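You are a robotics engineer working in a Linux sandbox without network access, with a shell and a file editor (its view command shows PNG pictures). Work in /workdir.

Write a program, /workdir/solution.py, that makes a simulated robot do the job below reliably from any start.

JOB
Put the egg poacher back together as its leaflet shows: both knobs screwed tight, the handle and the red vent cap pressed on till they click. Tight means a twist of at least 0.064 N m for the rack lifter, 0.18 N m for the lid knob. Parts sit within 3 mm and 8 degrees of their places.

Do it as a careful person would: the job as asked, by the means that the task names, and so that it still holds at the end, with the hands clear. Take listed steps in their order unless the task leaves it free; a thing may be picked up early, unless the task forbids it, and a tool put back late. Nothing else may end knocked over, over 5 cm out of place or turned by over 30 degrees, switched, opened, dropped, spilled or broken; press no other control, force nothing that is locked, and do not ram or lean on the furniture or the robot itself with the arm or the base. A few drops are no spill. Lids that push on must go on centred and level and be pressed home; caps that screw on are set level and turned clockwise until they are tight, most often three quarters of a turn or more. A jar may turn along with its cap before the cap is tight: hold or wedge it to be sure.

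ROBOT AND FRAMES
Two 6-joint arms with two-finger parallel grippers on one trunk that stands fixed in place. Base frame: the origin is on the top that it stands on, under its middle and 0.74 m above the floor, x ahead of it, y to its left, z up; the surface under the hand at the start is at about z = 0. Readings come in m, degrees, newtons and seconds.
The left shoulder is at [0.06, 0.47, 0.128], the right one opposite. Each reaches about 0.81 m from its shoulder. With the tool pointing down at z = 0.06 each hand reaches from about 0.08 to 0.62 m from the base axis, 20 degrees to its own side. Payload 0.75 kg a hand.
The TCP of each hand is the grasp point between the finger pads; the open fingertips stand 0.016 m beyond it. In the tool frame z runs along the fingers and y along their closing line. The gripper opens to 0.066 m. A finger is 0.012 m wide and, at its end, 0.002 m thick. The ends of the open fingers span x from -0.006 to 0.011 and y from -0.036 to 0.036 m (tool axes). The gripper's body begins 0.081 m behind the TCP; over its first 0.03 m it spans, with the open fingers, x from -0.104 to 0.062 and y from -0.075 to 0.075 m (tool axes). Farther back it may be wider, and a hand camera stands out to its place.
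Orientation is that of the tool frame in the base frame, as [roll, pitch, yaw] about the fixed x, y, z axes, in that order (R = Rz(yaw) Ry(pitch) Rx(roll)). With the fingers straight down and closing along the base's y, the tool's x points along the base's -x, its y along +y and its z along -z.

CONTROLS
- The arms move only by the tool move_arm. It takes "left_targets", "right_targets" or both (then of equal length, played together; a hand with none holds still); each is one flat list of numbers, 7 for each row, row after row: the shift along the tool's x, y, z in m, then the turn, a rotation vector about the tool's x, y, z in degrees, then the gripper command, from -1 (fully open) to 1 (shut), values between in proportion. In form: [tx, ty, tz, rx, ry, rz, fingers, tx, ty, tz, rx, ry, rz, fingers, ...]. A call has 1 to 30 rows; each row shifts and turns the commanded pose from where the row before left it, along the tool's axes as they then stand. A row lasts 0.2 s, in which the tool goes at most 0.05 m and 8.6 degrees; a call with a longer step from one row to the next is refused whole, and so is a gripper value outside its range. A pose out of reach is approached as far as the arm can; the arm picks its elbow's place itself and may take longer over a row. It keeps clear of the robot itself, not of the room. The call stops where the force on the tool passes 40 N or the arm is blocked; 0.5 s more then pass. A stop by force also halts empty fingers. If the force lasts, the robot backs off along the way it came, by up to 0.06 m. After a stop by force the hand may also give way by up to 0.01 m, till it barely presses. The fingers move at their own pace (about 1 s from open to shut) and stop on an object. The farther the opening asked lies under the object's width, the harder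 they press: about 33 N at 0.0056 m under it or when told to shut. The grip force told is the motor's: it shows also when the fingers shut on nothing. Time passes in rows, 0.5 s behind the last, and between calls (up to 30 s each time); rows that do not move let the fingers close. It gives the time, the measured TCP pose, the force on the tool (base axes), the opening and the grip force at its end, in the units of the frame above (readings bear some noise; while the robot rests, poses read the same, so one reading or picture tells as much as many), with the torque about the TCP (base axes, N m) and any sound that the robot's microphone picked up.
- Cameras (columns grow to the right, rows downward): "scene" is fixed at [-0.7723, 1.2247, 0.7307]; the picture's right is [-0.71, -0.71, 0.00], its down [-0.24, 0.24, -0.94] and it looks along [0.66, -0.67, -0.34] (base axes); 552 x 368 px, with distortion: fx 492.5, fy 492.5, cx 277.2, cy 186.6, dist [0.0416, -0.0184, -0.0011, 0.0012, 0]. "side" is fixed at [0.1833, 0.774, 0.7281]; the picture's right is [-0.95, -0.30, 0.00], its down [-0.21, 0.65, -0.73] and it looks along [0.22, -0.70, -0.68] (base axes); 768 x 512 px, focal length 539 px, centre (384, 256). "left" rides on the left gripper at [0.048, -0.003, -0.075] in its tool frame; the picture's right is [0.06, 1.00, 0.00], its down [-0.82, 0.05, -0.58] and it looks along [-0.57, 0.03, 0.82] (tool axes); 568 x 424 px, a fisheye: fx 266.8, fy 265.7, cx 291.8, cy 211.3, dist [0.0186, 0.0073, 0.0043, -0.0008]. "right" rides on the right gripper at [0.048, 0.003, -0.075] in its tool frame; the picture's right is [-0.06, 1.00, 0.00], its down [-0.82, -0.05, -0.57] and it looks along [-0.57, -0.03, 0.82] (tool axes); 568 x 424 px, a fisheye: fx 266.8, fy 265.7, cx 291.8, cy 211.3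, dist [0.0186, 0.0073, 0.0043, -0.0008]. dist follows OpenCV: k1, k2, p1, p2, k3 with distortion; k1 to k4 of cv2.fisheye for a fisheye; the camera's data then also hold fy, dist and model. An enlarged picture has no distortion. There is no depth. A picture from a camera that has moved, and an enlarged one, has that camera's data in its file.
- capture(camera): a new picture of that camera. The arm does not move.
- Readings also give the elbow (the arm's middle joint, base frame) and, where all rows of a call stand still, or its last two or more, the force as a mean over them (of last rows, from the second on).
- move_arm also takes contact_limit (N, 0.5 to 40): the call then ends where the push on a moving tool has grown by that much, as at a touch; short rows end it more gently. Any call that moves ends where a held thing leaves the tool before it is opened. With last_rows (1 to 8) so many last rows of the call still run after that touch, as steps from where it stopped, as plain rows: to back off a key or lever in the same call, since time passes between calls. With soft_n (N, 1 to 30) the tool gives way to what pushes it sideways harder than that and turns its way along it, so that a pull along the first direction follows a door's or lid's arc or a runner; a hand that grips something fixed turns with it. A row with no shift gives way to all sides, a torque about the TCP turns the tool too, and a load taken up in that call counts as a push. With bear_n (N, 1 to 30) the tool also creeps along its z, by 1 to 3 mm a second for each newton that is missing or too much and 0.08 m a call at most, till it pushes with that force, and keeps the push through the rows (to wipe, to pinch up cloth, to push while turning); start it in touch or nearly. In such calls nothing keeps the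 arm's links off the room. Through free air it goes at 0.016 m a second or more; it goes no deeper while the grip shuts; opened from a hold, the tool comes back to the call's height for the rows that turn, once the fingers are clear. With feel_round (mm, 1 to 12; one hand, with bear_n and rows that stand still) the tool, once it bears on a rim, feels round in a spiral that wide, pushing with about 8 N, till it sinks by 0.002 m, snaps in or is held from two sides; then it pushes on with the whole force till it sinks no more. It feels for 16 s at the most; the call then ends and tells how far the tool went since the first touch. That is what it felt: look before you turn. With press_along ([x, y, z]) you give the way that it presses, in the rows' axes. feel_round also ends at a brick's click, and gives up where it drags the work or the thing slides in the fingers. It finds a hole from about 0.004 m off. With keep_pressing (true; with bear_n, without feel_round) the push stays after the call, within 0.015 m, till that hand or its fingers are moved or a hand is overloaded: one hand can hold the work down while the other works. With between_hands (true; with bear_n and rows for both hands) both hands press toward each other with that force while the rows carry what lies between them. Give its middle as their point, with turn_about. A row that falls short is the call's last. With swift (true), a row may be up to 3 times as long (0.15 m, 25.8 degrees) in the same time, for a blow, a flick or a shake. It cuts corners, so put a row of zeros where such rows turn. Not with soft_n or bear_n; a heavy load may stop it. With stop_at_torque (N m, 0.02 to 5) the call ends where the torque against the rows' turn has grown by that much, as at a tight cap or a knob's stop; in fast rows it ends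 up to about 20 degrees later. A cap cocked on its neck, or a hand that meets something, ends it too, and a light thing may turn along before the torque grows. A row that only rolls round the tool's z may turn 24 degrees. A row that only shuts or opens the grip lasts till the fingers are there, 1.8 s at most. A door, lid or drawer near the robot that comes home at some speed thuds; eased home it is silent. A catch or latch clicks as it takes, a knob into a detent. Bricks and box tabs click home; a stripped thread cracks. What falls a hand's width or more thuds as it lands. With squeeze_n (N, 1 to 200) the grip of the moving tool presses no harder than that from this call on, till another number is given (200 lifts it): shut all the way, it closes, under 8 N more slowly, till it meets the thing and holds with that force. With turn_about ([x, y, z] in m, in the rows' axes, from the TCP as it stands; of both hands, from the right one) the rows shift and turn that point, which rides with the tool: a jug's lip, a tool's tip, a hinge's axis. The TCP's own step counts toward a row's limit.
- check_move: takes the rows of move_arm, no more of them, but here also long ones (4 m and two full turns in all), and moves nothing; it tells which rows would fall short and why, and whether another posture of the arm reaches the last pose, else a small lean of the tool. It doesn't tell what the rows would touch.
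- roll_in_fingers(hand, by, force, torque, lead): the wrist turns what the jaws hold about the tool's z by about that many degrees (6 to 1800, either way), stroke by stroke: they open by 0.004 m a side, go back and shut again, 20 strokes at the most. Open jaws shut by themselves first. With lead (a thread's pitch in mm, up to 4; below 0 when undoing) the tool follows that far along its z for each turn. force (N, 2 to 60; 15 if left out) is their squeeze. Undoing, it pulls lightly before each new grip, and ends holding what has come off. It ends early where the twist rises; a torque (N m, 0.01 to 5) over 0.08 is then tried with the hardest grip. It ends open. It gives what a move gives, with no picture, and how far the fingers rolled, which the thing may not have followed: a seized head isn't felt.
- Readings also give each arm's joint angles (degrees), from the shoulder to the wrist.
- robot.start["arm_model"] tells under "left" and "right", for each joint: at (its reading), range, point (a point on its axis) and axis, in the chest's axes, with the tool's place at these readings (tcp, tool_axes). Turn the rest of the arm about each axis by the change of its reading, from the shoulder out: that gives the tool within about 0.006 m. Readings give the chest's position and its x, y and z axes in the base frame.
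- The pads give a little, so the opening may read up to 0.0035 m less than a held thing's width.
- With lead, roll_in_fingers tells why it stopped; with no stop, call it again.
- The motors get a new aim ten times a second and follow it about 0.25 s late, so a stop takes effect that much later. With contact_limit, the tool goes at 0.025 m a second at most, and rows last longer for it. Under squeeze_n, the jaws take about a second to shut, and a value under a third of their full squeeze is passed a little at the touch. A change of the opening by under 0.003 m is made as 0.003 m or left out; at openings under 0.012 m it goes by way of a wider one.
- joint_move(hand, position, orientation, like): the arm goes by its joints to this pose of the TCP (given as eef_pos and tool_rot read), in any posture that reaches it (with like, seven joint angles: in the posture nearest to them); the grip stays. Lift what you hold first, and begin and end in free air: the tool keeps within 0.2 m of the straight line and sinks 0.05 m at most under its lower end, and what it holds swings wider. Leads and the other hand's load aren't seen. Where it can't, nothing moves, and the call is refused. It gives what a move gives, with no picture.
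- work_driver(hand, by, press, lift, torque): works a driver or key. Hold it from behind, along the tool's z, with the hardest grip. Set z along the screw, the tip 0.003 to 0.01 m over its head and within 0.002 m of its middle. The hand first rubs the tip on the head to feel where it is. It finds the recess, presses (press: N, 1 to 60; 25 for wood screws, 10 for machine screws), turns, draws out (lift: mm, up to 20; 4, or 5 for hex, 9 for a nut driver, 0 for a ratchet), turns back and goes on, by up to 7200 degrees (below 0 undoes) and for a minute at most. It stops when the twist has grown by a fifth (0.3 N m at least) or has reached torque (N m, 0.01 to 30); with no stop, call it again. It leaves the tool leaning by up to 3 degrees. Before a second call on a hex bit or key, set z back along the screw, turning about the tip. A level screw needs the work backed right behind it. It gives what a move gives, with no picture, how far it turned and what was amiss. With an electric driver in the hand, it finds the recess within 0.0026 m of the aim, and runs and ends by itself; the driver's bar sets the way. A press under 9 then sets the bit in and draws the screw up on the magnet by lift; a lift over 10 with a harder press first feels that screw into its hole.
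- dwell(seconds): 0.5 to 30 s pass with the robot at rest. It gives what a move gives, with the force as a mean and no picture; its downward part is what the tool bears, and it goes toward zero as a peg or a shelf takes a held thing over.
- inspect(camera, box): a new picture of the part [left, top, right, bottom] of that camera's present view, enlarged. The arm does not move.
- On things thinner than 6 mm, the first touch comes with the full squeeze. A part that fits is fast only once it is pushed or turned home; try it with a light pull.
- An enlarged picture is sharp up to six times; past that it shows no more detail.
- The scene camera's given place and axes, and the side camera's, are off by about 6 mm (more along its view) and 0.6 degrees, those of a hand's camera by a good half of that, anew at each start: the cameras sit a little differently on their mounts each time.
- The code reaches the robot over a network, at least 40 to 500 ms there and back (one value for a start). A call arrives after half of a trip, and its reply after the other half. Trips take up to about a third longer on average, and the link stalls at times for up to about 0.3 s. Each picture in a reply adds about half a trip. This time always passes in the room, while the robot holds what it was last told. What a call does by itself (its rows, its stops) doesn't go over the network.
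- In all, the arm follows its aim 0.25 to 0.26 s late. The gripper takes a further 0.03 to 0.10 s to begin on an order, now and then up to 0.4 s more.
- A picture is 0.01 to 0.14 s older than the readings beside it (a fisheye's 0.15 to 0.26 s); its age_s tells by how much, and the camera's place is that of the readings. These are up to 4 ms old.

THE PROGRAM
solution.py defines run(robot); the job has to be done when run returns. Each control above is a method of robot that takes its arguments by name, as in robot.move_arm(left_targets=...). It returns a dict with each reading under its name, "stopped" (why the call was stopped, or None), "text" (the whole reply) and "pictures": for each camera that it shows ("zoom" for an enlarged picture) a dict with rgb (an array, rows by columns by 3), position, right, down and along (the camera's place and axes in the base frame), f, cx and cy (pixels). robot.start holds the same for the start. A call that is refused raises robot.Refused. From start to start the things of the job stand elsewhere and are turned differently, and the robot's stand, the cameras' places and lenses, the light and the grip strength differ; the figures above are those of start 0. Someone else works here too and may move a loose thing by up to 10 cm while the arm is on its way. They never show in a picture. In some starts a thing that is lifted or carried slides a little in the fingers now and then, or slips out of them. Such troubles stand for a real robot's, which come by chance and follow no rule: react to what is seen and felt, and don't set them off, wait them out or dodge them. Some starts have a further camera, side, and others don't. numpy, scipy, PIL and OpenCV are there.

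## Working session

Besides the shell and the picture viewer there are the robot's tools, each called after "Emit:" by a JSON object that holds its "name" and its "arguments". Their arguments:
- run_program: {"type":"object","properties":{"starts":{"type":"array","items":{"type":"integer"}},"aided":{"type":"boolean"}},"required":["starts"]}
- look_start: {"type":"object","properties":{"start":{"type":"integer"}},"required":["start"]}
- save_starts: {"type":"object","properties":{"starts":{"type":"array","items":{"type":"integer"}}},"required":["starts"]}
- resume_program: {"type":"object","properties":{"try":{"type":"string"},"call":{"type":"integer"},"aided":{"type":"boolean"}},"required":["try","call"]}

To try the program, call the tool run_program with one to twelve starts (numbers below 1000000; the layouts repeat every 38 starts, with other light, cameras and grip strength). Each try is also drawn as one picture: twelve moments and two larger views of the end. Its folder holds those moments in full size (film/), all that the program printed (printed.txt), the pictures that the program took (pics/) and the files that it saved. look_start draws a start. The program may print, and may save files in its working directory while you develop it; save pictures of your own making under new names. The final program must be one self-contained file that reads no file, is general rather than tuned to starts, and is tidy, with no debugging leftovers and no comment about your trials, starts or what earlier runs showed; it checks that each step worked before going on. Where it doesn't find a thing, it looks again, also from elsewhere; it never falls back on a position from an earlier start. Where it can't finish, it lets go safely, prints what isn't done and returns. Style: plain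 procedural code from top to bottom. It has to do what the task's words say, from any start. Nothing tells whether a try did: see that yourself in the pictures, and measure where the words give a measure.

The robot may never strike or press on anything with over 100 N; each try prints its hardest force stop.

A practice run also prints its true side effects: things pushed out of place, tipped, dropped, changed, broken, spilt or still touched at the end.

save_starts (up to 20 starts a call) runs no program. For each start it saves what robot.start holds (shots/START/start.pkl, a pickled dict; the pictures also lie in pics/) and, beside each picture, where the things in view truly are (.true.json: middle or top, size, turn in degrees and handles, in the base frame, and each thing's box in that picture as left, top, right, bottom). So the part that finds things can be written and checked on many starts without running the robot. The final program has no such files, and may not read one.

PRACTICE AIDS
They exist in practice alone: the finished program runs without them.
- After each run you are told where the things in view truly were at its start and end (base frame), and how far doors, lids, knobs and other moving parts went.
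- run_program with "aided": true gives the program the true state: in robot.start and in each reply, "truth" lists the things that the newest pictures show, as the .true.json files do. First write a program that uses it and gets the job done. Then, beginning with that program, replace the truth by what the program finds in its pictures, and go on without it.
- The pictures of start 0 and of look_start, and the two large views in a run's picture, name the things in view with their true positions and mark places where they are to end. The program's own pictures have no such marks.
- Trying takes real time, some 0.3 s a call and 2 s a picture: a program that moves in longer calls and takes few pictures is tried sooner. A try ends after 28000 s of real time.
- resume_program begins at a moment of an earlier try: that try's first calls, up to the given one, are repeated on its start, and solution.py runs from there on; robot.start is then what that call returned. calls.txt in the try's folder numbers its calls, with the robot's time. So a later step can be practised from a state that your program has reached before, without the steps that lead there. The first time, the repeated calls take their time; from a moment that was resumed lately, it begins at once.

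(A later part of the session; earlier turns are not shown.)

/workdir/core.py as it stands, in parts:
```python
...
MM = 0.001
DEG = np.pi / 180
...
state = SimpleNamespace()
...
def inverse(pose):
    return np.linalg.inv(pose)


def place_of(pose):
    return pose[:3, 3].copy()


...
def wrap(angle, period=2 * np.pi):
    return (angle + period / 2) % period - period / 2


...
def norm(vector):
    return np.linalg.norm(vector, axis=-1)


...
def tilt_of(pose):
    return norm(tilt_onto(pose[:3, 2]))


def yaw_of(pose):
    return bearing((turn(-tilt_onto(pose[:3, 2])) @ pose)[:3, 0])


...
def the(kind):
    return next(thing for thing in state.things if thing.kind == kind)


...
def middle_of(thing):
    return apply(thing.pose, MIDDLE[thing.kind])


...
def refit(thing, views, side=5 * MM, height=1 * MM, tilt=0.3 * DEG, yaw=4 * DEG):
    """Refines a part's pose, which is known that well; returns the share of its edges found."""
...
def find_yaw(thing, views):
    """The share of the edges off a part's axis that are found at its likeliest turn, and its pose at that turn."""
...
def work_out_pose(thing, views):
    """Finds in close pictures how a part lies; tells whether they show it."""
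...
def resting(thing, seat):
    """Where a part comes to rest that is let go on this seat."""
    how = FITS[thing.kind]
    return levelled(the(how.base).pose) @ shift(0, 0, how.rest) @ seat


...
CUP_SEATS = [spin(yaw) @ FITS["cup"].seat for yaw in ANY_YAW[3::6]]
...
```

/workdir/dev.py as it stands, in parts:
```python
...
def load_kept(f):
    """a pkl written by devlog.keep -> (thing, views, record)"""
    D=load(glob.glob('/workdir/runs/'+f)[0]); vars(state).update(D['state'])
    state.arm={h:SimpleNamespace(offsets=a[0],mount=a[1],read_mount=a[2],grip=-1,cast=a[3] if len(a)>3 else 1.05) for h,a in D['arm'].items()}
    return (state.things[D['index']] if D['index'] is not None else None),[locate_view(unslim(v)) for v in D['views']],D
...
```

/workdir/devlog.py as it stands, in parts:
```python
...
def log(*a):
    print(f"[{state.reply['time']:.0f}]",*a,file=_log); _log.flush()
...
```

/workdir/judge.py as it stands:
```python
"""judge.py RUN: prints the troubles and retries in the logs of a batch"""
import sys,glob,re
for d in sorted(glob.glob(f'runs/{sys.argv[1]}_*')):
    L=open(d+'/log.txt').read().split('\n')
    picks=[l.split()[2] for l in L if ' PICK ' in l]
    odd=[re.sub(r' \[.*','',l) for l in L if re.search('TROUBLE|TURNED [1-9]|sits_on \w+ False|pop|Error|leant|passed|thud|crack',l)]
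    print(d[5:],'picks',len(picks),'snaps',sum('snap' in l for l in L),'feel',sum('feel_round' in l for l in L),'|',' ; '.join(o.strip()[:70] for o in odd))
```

```bash
cd /workdir; cp core.py tmp/core_062.py; python3 judge.py 062 2>/dev/null | cut -c1-200; win(){ awk -v a=$2 -v b=$3 '{t=substr($1,2)+0} /^\[/{on=(t>=a && t<=b)} on' runs/$1/log.txt | cut -c1-200; }; awk '/STEP 4/{on=1} /STEP 6/{on=0} on' runs/062_start91/log.txt | grep -vE "sink|call" | cut -c1-190;  echo 77; awk '/STEP 4/{on=1} /STEP 6/{on=0} on' runs/061_start77/log.txt | grep -E "exam (rack|handle|pan)|stroke" | cut -c1-190
```

```text
062_start79 picks 11 snaps 2 feel 0 | [857] TURNED 1
062_start86 picks 11 snaps 2 feel 1 | 
062_start87 picks 12 snaps 2 feel 1 | 
062_start88 picks 11 snaps 2 feel 0 | [880] TURNED 1
062_start89 picks 11 snaps 2 feel 0 | 
062_start90 picks 13 snaps 2 feel 0 | [123] TROUBLE the rack is no longer where it was
062_start91 picks 12 snaps 2 feel 1 | [127] TROUBLE the rack is no longer where it was ; [895] TURNED 1
062_start92 picks 11 snaps 2 feel 0 | [726]    sits_on cup False ; [1112] TURNED 1
062_start93 picks 11 snaps 2 feel 3 | 
062_start94 picks 11 snaps 2 feel 1 | 
062_start95 picks 13 snaps 2 feel 0 | [134] TROUBLE the rack is no longer where it was
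062_start96 picks 13 snaps 2 feel 1 | [869] TURNED 1 ; [891]    sits_on cup False
[678] === STEP 4 the rack lifter
[694] #77 exam lifter True 0.96 key None [0.7 0.4 2.6] -> [ 208.9 -125.    12.8] tilt[-0.  0.] yaw4.3 true[ 2  0 -1] t0
[694] PICK lifter right cost 0.8 w0.021 [ 209.7 -123.4   40.3] tilt[ 9.  -4.3] yaw64.3v => [377.6 -13.2  76.6] tilt[ 8.5 -5.8] yaw57.8v
[701] #78 refit lifter 0.88 [0.  0.1 0.2] -> [ 209.  -124.9   13.1] tilt[-0.1  0. ] yaw64.5
[715] #79 held lifter 1.00 [-0.2  0.2  0.2] [ 0.   0.6 -0. ] w 0.0192 true[ 2 -1 -1] t0
[721] #80 held lifter 0.76 [0. 0. 0.] [ 0.  0. -0.] w 0.0192 true[ 2 -1 -1] t0
[722] #81 refit rack 0.89 [0.5 0.2 1. ] -> [377.6 -14.4  41.6] tilt[-0. -0.] yaw-2.3
[730] #82 held lifter 0.78 [0. 0. 0.] [ 0.  0. -0.] w 0.0192 true[ 3 -1 -1] t1
[743] #83 refit rack 0.78 [-0.6 -0.7 -0.1] -> [376.9 -15.1  41.5] tilt[-0.3 -0.1] yaw-2.0
[743] #84 refit lifter 0.98 [-0.3 -0.1 -0.2] -> [376.7 -15.2  55.9] tilt[-0.7  0.5] yaw58.1
[743]    sits_on lifter True [-0.3  0.1 -0.2] tilt[0.  0.9] yaw0.1
[749] #85 refit lifter 0.94 [-0.3 -0.3  0.3] -> [376.3 -15.5  56.1] tilt[-0.8  0.5] yaw58.1
[766]   stroke False from [376.8 -15.6  82.2] -127 [375.3 -16.   87.1] tilt[0.1 0.2] yaw179.3v F[-10.2, -15.9, -3.2] T[0.15, -0.04, 0.05] w0.0344 
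[776]   stroke False from [375.9 -15.5  80.3] -126 [376.7 -17.1  83. ] tilt[ 0.  -0.1] yaw179.0v F[-3.3, -5.2, 1.6] T[-0.2, 0.16, 0.02] w0.0335 
[788]   stroke False from [377.1 -14.9  79.8] -126 [376.7 -14.9  81.1] tilt[-0.1  0.1] yaw178.3v F[-8.1, -12.0, -1.5] T[0.15, 0.03, -0.03] w0.0342 
[797]   stroke False from [376.9 -14.4  78.3] -126 [375.9 -15.6  80.3] tilt[-0.2  0.1] yaw178.4v F[-7.1, -11.1, -2.4] T[0.09, -0.02, 0.01] w0.0341 
[807]   stroke False from [377.3 -14.   79.1] -126 [376.2 -15.1  80.6] tilt[0.  0.1] yaw178.4v F[-0.9, -1.0, 1.4] T[-0.19, 0.12, -0.02] w0.0341 
[817]   stroke False from [376.1 -15.5  74. ] -125 [376.3 -16.3  79. ] tilt[-0.1  0. ] yaw178.0v F[-11.4, -17.5, -4.4] T[0.22, -0.1, 0.01] w0.0341 
[828]   stroke False from [377.2 -13.8  78.4] -125 [376.7 -15.   78.7] tilt[ 0.1 -0.2] yaw178.0v F[-1.4, -2.4, 1.8] T[-0.23, 0.1, 0.01] w0.0345 
[837]   stroke False from [376.9 -14.8  75.5] -125 [376.6 -15.8  79. ] tilt[0.  0.1] yaw177.7v F[-9.1, -12.2, -1.3] T[0.15, -0.01, -0.04] w0.0344 
[847]   stroke True from [376.3 -15.   75. ] 87 [377.4 -16.   74.5] tilt[ 0.2 -0.4] yaw-34.3v F[-10.2, -14.6, -3.6] T[0.19, -0.18, -0.04] w0.0342 
[858]   stroke True from [376.1 -15.1  73.6] -22 [376.9 -15.1  74.6] tilt[ 1.  -0.7] yaw74.5v F[-6.9, -9.3, -4.1] T[0.21, -0.15, -0.03] w0.0341 
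[870] #87 exam rack True 0.92 key 0.36 [ 1.5  1.1 -0.5] -> [378.1 -14.2  41. ] tilt[ 0.  -0.1] yaw-5.1 true[ 2 -1 -1] t0
[882] #89 exam handle True 0.94 key 0.98 [-0.2 -0.9 -0.3] -> [ 371.5 -194.8   49.3] tilt[-0.1  0. ] yaw-92.4 true[ 2  0 -1] t0
[895] #91 exam rack True 0.94 key 0.36 [ 0.2 -0.   0.1] -> [378.3 -14.3  41.1] tilt[ 0.  -0.1] yaw-6.2 true[ 2 -1 -1] t0
[895] TURNED 1
[910] #93 exam cup True 0.93 key 0.83 [3.2 2.3 1.9] -> [420.7  20.1  26.4] tilt[ 2.4 -2.9] yaw39.8 true[ 2 -1  0] t4
[921] #95 exam rack True 0.94 key 0.42 [-0.3 -0.1 -0. ] -> [378.  -14.4  41. ] tilt[ 0.  -0.1] yaw-6.4 true[ 2 -1 -1] t0
[921]    sits_on cup True [4.9 0.4 2.9] tilt[ 0.1 -3.8] yaw1.2
[923]     real 198s
[923] === STEP 5 the lid
[937] #97 exam pan True 0.90 key 0.74 [-4.  -2.8 -0.5] -> [377.3 -16.2  13.1] tilt[ 0.  -0.4] yaw-92.1 true[  3 -16  -1] t0
[948] #99 exam lid True 0.87 key 0.81 [ 0.5 -1.4  0.9] -> [402.1 246.7  12.7] tilt[-0.  -0.2] yaw-89.9 true[ 2  0 -1] t0
[948] PICK lid left cost 3.1 w0.006 [401.9 246.9  55.3] tilt[-14.1 -14.4] yaw-44.9v => [376.6 -16.1 107.7] tilt[-14.6 -14. ] yaw-47.1v
[956] #100 refit lid 0.88 [ 0.  -0.4 -0.4] -> [402.1 246.4  12.3] tilt[-0.  -0.4] yaw-89.9
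[970] #101 held lid 0.77 [-0.1  0.3 -0.5] [-0.  -1.4  0. ] w 0.005 true[ 2  0 -1] t1
[978] #102 held lid 0.96 [0. 0. 0.] [ 0. -0.  0.] w 0.005 true[ 4  0 -1] t1
[979] #103 refit pan 0.93 [ 0.  -0.7 -0.3] -> [377.3 -16.9  12.9] tilt[-0.  -0.3] yaw-92.1
[988] #104 held lid 0.96 [ 0.  -0.1 -0.1] [ 0.1 -0.1 -0.1] w 0.005 true[4 0 0] t0
[1002] #105 refit lid 0.91 [-0.7  0.9  1.4] -> [376.6 -16.   66.2] tilt[0.8 0.3] yaw-93.0
[1002]    sits_on lid True [-0.9 -0.7  1.4] tilt[-0.4  0.8] yaw-0.9
[1003]     real 50s
77
[835]   stroke False from [367.5 -18.   78.9] -127 [366.5 -17.8  88.5] tilt[0.1 0.2] yaw-175.8v F[-0.6, -1.6, 1.5] T[-0.13, 0.02, -0.03] w0.0346 
[850]   stroke False from [369.2 -16.9  80. ] -127 [367.7 -17.6  79.5] tilt[-0.2  0.1] yaw-176.1v F[-12.8, -15.9, -3.0] T[0.2, -0.22, 0.01] w0.0342 
[859]   stroke False from [367.8 -17.6  79.7] -127 [368.2 -18.2  81. ] tilt[-0.2  0.2] yaw-176.1v F[-10.5, -14.5, -3.0] T[0.17, -0.19, 0.01] w0.0342 
[870]   stroke False from [369.9 -17.3  76.8] -127 [368.3 -16.9  78.1] tilt[-0.1  0.2] yaw-176.1v F[-6.3, -8.6, -1.6] T[-0.05, -0.02, -0.02] w0.0342 
[878]   stroke False from [368.3 -16.9  78.1] -126 [369.2 -17.6  80.2] tilt[-0.1  0.1] yaw-176.6v F[2.8, 3.2, 2.4] T[-0.18, 0.21, 0.03] w0.0342 
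[889]   stroke False from [368.9 -16.9  78.1] -125 [367.3 -17.6  82.6] tilt[-0.1 -0. ] yaw-177.3v F[-8.9, -13.3, -2.6] T[0.21, -0.13, -0.04] w0.0342 
[902]   stroke False from [369.2 -17.   75.8] -125 [367.8 -17.7  76.6] tilt[-0.   0.1] yaw-178.1v F[-11.7, -14.4, -2.7] T[0.26, -0.18, -0.04] w0.0346 
[910]   stroke False from [367.8 -17.7  76.6] -125 [369.4 -18.6  79.2] tilt[-0.   0.2] yaw-178.2v F[-5.1, -7.1, -0.1] T[0.07, -0.01, 0.0] w0.0336 
[921]   stroke True from [367.8 -16.8  74. ] 88 [370.2 -17.9  72.6] tilt[ 0.4 -0.5] yaw-30.7v F[-8.4, -11.1, -3.2] T[0.23, -0.19, -0.05] w0.0342 
[934]   stroke True from [367.2 -16.4  74.9] -26 [368.3 -16.3  74.8] tilt[ 1.1 -0.8] yaw82.8v F[-6.3, -7.9, -3.6] T[0.24, -0.2, -0.03] w0.0342 
[944] #89 exam rack True 0.93 key 0.56 [ 1.2  2.4 -1.1] -> [369.7 -14.4  40.4] tilt[ 0.1 -0. ] yaw7.4 true[-3 -4  0] t0
[955] #91 exam handle True 0.94 key 0.91 [ 2.4 -1.7 -0.5] -> [ 383.6 -194.4   47.7] tilt[0. 0.] yaw-86.0 true[-6 -3  1] t0
[967] #93 exam rack True 0.95 key 0.57 [ 0.1 -0.2 -0. ] -> [369.8 -14.6  40.4] tilt[ 0.1 -0. ] yaw7.2 true[-3 -3  0] t0
[983] #95 exam pan True 0.86 key 0.62 [-0.6  2.7  1.5] -> [367.6 -12.1  14.3] tilt[ 0.1 -0.4] yaw-86.3 true[  2 -23  -2] t0
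```

```bash
cd /workdir; cat > tmp/sits.py <<'EOF'
import re,glob,sys,numpy as np
R=[]
for f in sorted(glob.glob('runs/06[012]_*/log.txt')):
    L=open(f).read().split('\n')
    for i,l in enumerate(L):
        m=re.search(r'sits_on (\w+) (\w+) \[(.*?)\] tilt\[(.*?)\] yaw(\S+)',l)
        if m:
            p=np.array(m[3].split(),float); t=np.array(m[4].split(),float)
            R.append((m[1],m[2],f[5:-8],l.split()[0],np.hypot(*p[:2]),p[2],np.hypot(*t),float(m[5].rstrip('v')),'exam' in L[i-1]))
for k in ('cup','rack','lid','guard','lifter','knob'):
    G=[r for r in R if r[0]==k]
    if not G: continue
    A=np.array([r[4:8] for r in G]); A[:,3]=abs(A[:,3])
    print(k,len(G),'lat',np.percentile(A[:,0],[50,90,100]).round(1),'z',np.percentile(A[:,1],[0,50,90,100]).round(1),'tilt',np.percentile(A[:,2],[50,90,97,100]).round(1),'yaw',np.percentile(A[:,3],[50,90,100]).round(1))
for r in R:
    if r[0]=='cup' and (r[4]>2.8 or r[5]>1.9 or r[6]>1.5): print(*[round(x,1) if isinstance(x,float) else x for x in r])
EOF
python3 tmp/sits.py; grep -n "sits_on cup" -B8 runs/062_start91/log.txt | grep -E "PICK|sink|sits|refit cup" | cut -c1-170 | head -20
```

```text
cup 149 lat [ 1.3  2.3 16.1] z [-1.5  0.4  1.1  2.9] tilt [0.3 0.6 0.8 3.8] yaw [ 1.3  3.5 14.5]
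rack 36 lat [1.5 2.6 3.1] z [0.  0.2 0.5 0.9] tilt [0.3 0.6 0.7 0.8] yaw [0.3 0.6 0.8]
lid 34 lat [0.8 1.6 2.5] z [-1.1 -0.6 -0.3  1.4] tilt [0.2 0.4 0.5 0.9] yaw [0.2 0.8 1.2]
guard 34 lat [0.7 0.9 1.1] z [-0.3  0.1  0.3  0.4] tilt [0.2 0.4 0.5 0.6] yaw [0.1 0.4 0.6]
lifter 34 lat [0.5 1.  2. ] z [-2.1 -0.3  0.6  1.6] tilt [0.9 1.4 1.5 1.5] yaw [0.2 0.7 1. ]
knob 34 lat [1.1 1.5 2. ] z [-3.1 -1.2 -0.7 -0.3] tilt [0.4 0.7 0.9 1.1] yaw [0.2 0.5 0.5]
cup False 060_start66 [430] 16.1 0.6 0.0 14.5 True
cup True 060_start68 [592] 3.1 0.2 0.4 -2.4 False
cup True 060_start70 [423] 6.2 0.4 0.1 -0.2 False
cup False 060_start72 [996] 2.9 0.9 0.1 5.9 True
cup True 062_start89 [501] 2.5 2.0 0.1 0.4 False
cup True 062_start89 [565] 2.1 2.1 0.5 -2.4 False
cup True 062_start91 [921] 4.9 2.9 3.8 1.2 True
cup True 062_start92 [760] 3.6 2.3 0.1 1.3 True
71-[460]   sink True [ 0.3  0.6 -0.3] 4:4 0:4
73-[468]   sink True [-0.4 -0.2 -1.1] 26:4 17:4 12:5 6:3 2:3 1:7
75-[475] #48 refit cup 0.84 [-1.4 -0.2  0.7] -> [412.2 -53.4  24.7] tilt[-0.  -0.1] yaw-46.6
76:[475]    sits_on cup True [-0.8 -1.1  0.7] tilt[ 0.1 -0.1] yaw0.1
84-[534]   sink True [0.7 0.3 0.4] 9:4 5:4 1:4 -0:4
86-[540]   sink True [-0.1 -0.7 -0.2] 17:4 8:4 5:4 0:-0
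88-[547] #57 refit cup 0.85 [ 0.8 -0.2  0.2] -> [342.7 -51.2  24.5] tilt[-0.  -0.4] yaw-136.5
89:[547]    sits_on cup True [-0.5  0.7  0.2] tilt[0.3 0.3] yaw1.1
97-[598]   sink True [-1.4  0.6  0.4] 12:5 5:4 -0:4
99-[606]   sink True [ 0.7 -0.6 -1. ] 20:5 14:4 6:5 1:0
101-[613] #66 refit cup 0.88 [0.2 0.8 1.1] -> [414.8  16.6  24.8] tilt[ 0.1 -0.4] yaw43.3
102:[613]    sits_on cup True [0.7 0.4 1.1] tilt[-0.2 -0.3] yaw0.5
110-[662]   sink True [ 0.   0.3 -1.1] 2:0 1:2
112-[669]   sink True [ 1.6 -0.5 -1. ] 28:3 19:3 14:1 8:1 6:5 1:1
114-[677] #75 refit cup 0.82 [-0.7  0.6  0.7] -> [342.3  22.7  23.9] tilt[ 0.6 -0.4] yaw129.9
115:[677]    sits_on cup True [1.  0.1 0.7] tilt[-0.7 -0.2] yaw-2.9
161:[921]    sits_on cup True [4.9 0.4 2.9] tilt[ 0.1 -3.8] yaw1.2
```

```bash
cd /workdir; cat > tmp/cupchk.py <<'EOF'
from dev import *
from multiprocessing import Pool
def one(f):
    thing,views,D=load_kept(f[5:])
    if not the('lifter').base or sum(t.kind=='cup' and t.base is not None for t in state.things)<4: return None
    if not work_out_pose(thing,views): return f,'none'
    out=[]
    T=[t for t in D['truth'] if t['name']=='poaching cup']; rk=[t for t in D['truth'] if t['name']=='poacher rack']
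    for cup in [t for t in state.things if t.kind=='cup']:
        seat = min(CUP_SEATS, key=lambda seat: norm(place_of(resting(cup, seat)) - place_of(cup.pose)))
        y0=yaw_of(inverse(resting(cup,seat))@find_yaw(cup,views)[1])
        cup.base=None
        s=refit(cup,views,side=3*MM,height=2.5*MM,tilt=2*DEG); y1=yaw_of(inverse(resting(cup,seat))@cup.pose)
        m=inverse(resting(cup,seat))@find_yaw(cup,views)[1]
        cup.base=thing
        t=min(T,key=lambda t:norm(np.array(t['centre'])-middle_of(cup)))
        ty=wrap(t['yaw']-rk[0]['yaw']-45,90) if rk else np.nan
        out.append((f[5:-14],s,norm(m[:2,3])/MM,m[2,3]/MM,tilt_of(m)/DEG,y0/DEG,y1/DEG,yaw_of(m)/DEG,ty,t['tilt']))
    return out
if __name__=='__main__':
    with Pool(2) as p: R=[r for r in p.map(one,sorted(glob.glob('runs/06[012]_*/*exam_rack.pkl')),1) if r]
    R=[x for r in R if r[1]!='none' for x in r]; A=np.array([r[1:] for r in R],float)
    print(len(A),'share',np.percentile(A[:,0],[0,5,50]),'lat',np.percentile(A[:,1],[50,95,100]),'z',np.percentile(A[:,2],[50,95,100]),'tilt',np.percentile(A[:,3],[50,95,99,100]))
    for k in (4,5,6): e=A[:,k]-A[:,7]; print('yaw err',np.nanpercentile(e,[0,5,50,95,100]))
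    for r in R:
        if r[4]>1.6 or r[9]>1 or abs(r[7])>4.5 or abs(r[8])>4: print(r[0],np.round(r[1:],1))
EOF
time ./py tmp/cupchk.py
```

```text
388 share [0.42 0.51 0.68] lat [1.75 3.1  4.15] z [1.89 2.5  3.89] tilt [0.71 1.86 2.59 3.69]
yaw err [-124.46   -2.6    -0.01    2.6   175.29]
yaw err [-4.41 -2.31  0.02  2.37  4.36]
yaw err [-5.2  -2.29  0.04  2.51  3.56]
060_start39/073 [ 0.5  1.7  2.   1.6 -0.9  0.3 -1.  -1.   0. ]
060_start39/073 [ 0.5  2.2  1.7  2.5 -0.8 -1.8 -0.9  0.   0. ]
060_start39/078 [ 0.5  2.3  1.6  2.2 -0.6 -1.8 -0.7  0.   0. ]
060_start39/082 [ 0.6  2.4  1.5  1.9 -0.5 -1.6 -1.5  0.   0. ]
060_start67/078 [0.7 2.9 1.9 0.9 2.4 3.5 4.6 2.  0. ]
060_start68/073 [0.6 1.1 2.2 1.8 2.6 1.3 1.8 0.  0. ]
060_start68/078 [ 0.7  1.   1.8  1.7 -0.1 -0.5  0.1  0.   0. ]
060_start68/082 [ 0.7  1.5  1.7  1.7  0.1 -0.4 -0.2  0.   0. ]
060_start70/078 [0.7 0.7 2.2 1.9 1.5 1.7 1.6 3.  0. ]
060_start72/078 [0.5 2.  1.5 0.5 5.1 2.5 5.  5.  0. ]
060_start72/078 [0.6 2.  1.2 2.7 0.1 0.6 0.  0.  0. ]
060_start72/083 [0.6 1.6 0.9 0.3 5.7 3.4 5.  5.  0. ]
060_start72/083 [0.6 2.1 1.2 2.6 2.3 0.8 2.3 0.  0. ]
060_start72/087 [0.5 1.9 1.1 0.  5.4 3.4 4.8 5.  0. ]
060_start72/087 [0.6 1.9 1.2 2.2 2.3 0.5 2.1 0.  0. ]
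060_start73/089 [ 0.6  2.3  1.6  1.6 -0.6 -0.3 -0.7  1.   0. ]
060_start73/093 [ 0.6  2.4  1.9  1.6 -1.4  0.1  1.2  1.   0. ]
060_start75/078 [ 0.5  2.9  1.2  2.3 -0.1 -0.9 -1.  -3.   0. ]
060_start75/078 [0.6 1.7 1.5 1.7 0.9 2.5 3.  1.  0. ]
060_start75/083 [ 0.6  2.3  1.5  1.8 -0.2 -0.5 -0.5 -3.   0. ]
060_start75/087 [ 0.6  2.3  1.7  2.2 -0.2 -1.  -0.9 -3.   0. ]
061_start113/078 [ 0.6  2.1  1.7  1.7 -0.5 -1.5 -0.9 -2.   0. ]
061_start113/083 [ 0.6  2.   1.9  1.6 -0.6 -1.4 -0.7 -2.   0. ]
061_start77/089 [ 0.6  1.7  1.8  1.8 -0.4 -1.4 -1.5  0.   0. ]
061_start77/093 [ 0.6  1.9  1.7  2.3 -2.6 -1.4 -1.4  0.   0. ]
061_start78/078 [ 0.6  1.1  1.7  1.8 -2.  -3.2 -2.1 -2.   0. ]
061_start82/094 [0.6 1.6 1.5 1.8 2.7 3.  2.6 0.  0. ]
061_start83/076 [ 0.5  3.2 -0.2  3.1 -1.8 -0.  -1.7 -1.   0. ]
061_start83/085 [ 0.6  2.   1.6  1.6 -0.8 -0.5 -0.7 -1.   0. ]
061_start83/085 [ 0.6  2.3  1.2  1.9 -3.3 -3.6 -3.6 -2.   0. ]
061_start84/073 [0.6 0.9 1.6 1.2 5.4 5.1 5.2 2.  0. ]
061_start84/078 [0.6 0.9 1.9 1.6 5.6 5.2 5.1 3.  0. ]
061_start84/082 [0.6 1.  1.8 1.1 5.1 4.6 5.1 3.  0. ]
061_start85/105 [ 0.5  3.1  1.6  1.8 -2.3 -2.2 -2.  -2.   0. ]
061_start85/105 [0.6 1.6 1.5 2.1 1.4 1.7 1.3 0.  0. ]
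061_start85/105 [ 0.5  1.3  2.   1.6  0.1 -0.7 -2.   0.   0. ]
061_start85/114 [0.6 1.7 1.1 1.8 1.5 1.9 1.6 0.  0. ]
062_start79/075 [0.7 2.8 2.  1.6 0.9 0.4 0.8 1.  0. ]
062_start88/075 [ 0.5  2.2  1.6  2.6 -1.7 -3.7 -1.9 -4.   0. ]
062_start88/075 [ 0.5  1.   1.6  2.  -6.9 -6.8 -7.1 -5.   0. ]
062_start88/080 [ 0.5  0.4  2.1  0.8 -3.6 -3.4 -3.4 -5.   0. ]
062_start88/080 [0.5 1.1 1.5 2.5 3.2 3.8 5.6 4.  0. ]
062_start88/084 [ 0.5  0.8  2.2  0.7 -4.5 -3.2 -3.1 -5.   0. ]
062_start88/084 [0.5 0.8 1.9 2.4 3.5 4.8 5.2 4.  0. ]
062_start90/097 [0.5 2.5 0.9 2.5 4.2 3.4 3.6 3.  0. ]
062_start90/101 [0.4 2.9 1.1 1.8 4.1 2.1 3.8 3.  0. ]
062_start91/087 [  0.8   4.1   3.9   3.5 175.3  -0.3  -0.9   0.    4. ]
062_start91/091 [ 0.9  4.2  3.6  3.7 65.5  0.5  0.4  0.   4. ]
062_start92/079 [ 0.9  0.8  2.2  0.3 -4.7 -4.8 -4.7 -5.   0. ]
062_start92/084 [ 0.8  0.8  2.3  0.3 -4.9 -4.5 -6.5 -5.   0. ]
062_start92/088 [ 0.8  1.1  2.1  0.3 -6.6 -5.9 -6.  -5.   0. ]
062_start93/080 [ 0.6  2.   2.3  1.8 -0.9 -1.6 -1.3 -4.   0. ]
062_start96/080 [0.7 0.3 1.7 0.7 7.1 6.9 7.1 7.  0. ]
062_start96/085 [0.7 0.6 1.6 0.4 7.  6.9 7.  6.  0. ]
062_start96/089 [ 0.6  2.4  1.5  1.9 -2.6 -1.  -1.5 -1.   0. ]
062_start96/089 [0.6 0.7 1.7 1.1 6.1 6.2 6.  6.  0. ]
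real	4m7.496s
user	7m26.323s
sys	0m1.201s
```

```bash
cd /workdir && wc -l src/*.py && cat build.sh
```

```text
  153 src/10_head.py
  161 src/20_motion.py
  220 src/25_shapes.py
  259 src/30_vision.py
   93 src/40_calib.py
  278 src/45_find.py
  195 src/50_plan.py
  233 src/60_handle.py
  461 src/70_steps.py
 2053 total
#!/bin/bash
cd /workdir; cat src/*.py > core.py; cat core.py "$@" > solution.py; python3 -c "import ast;ast.parse(open('solution.py').read())"
```

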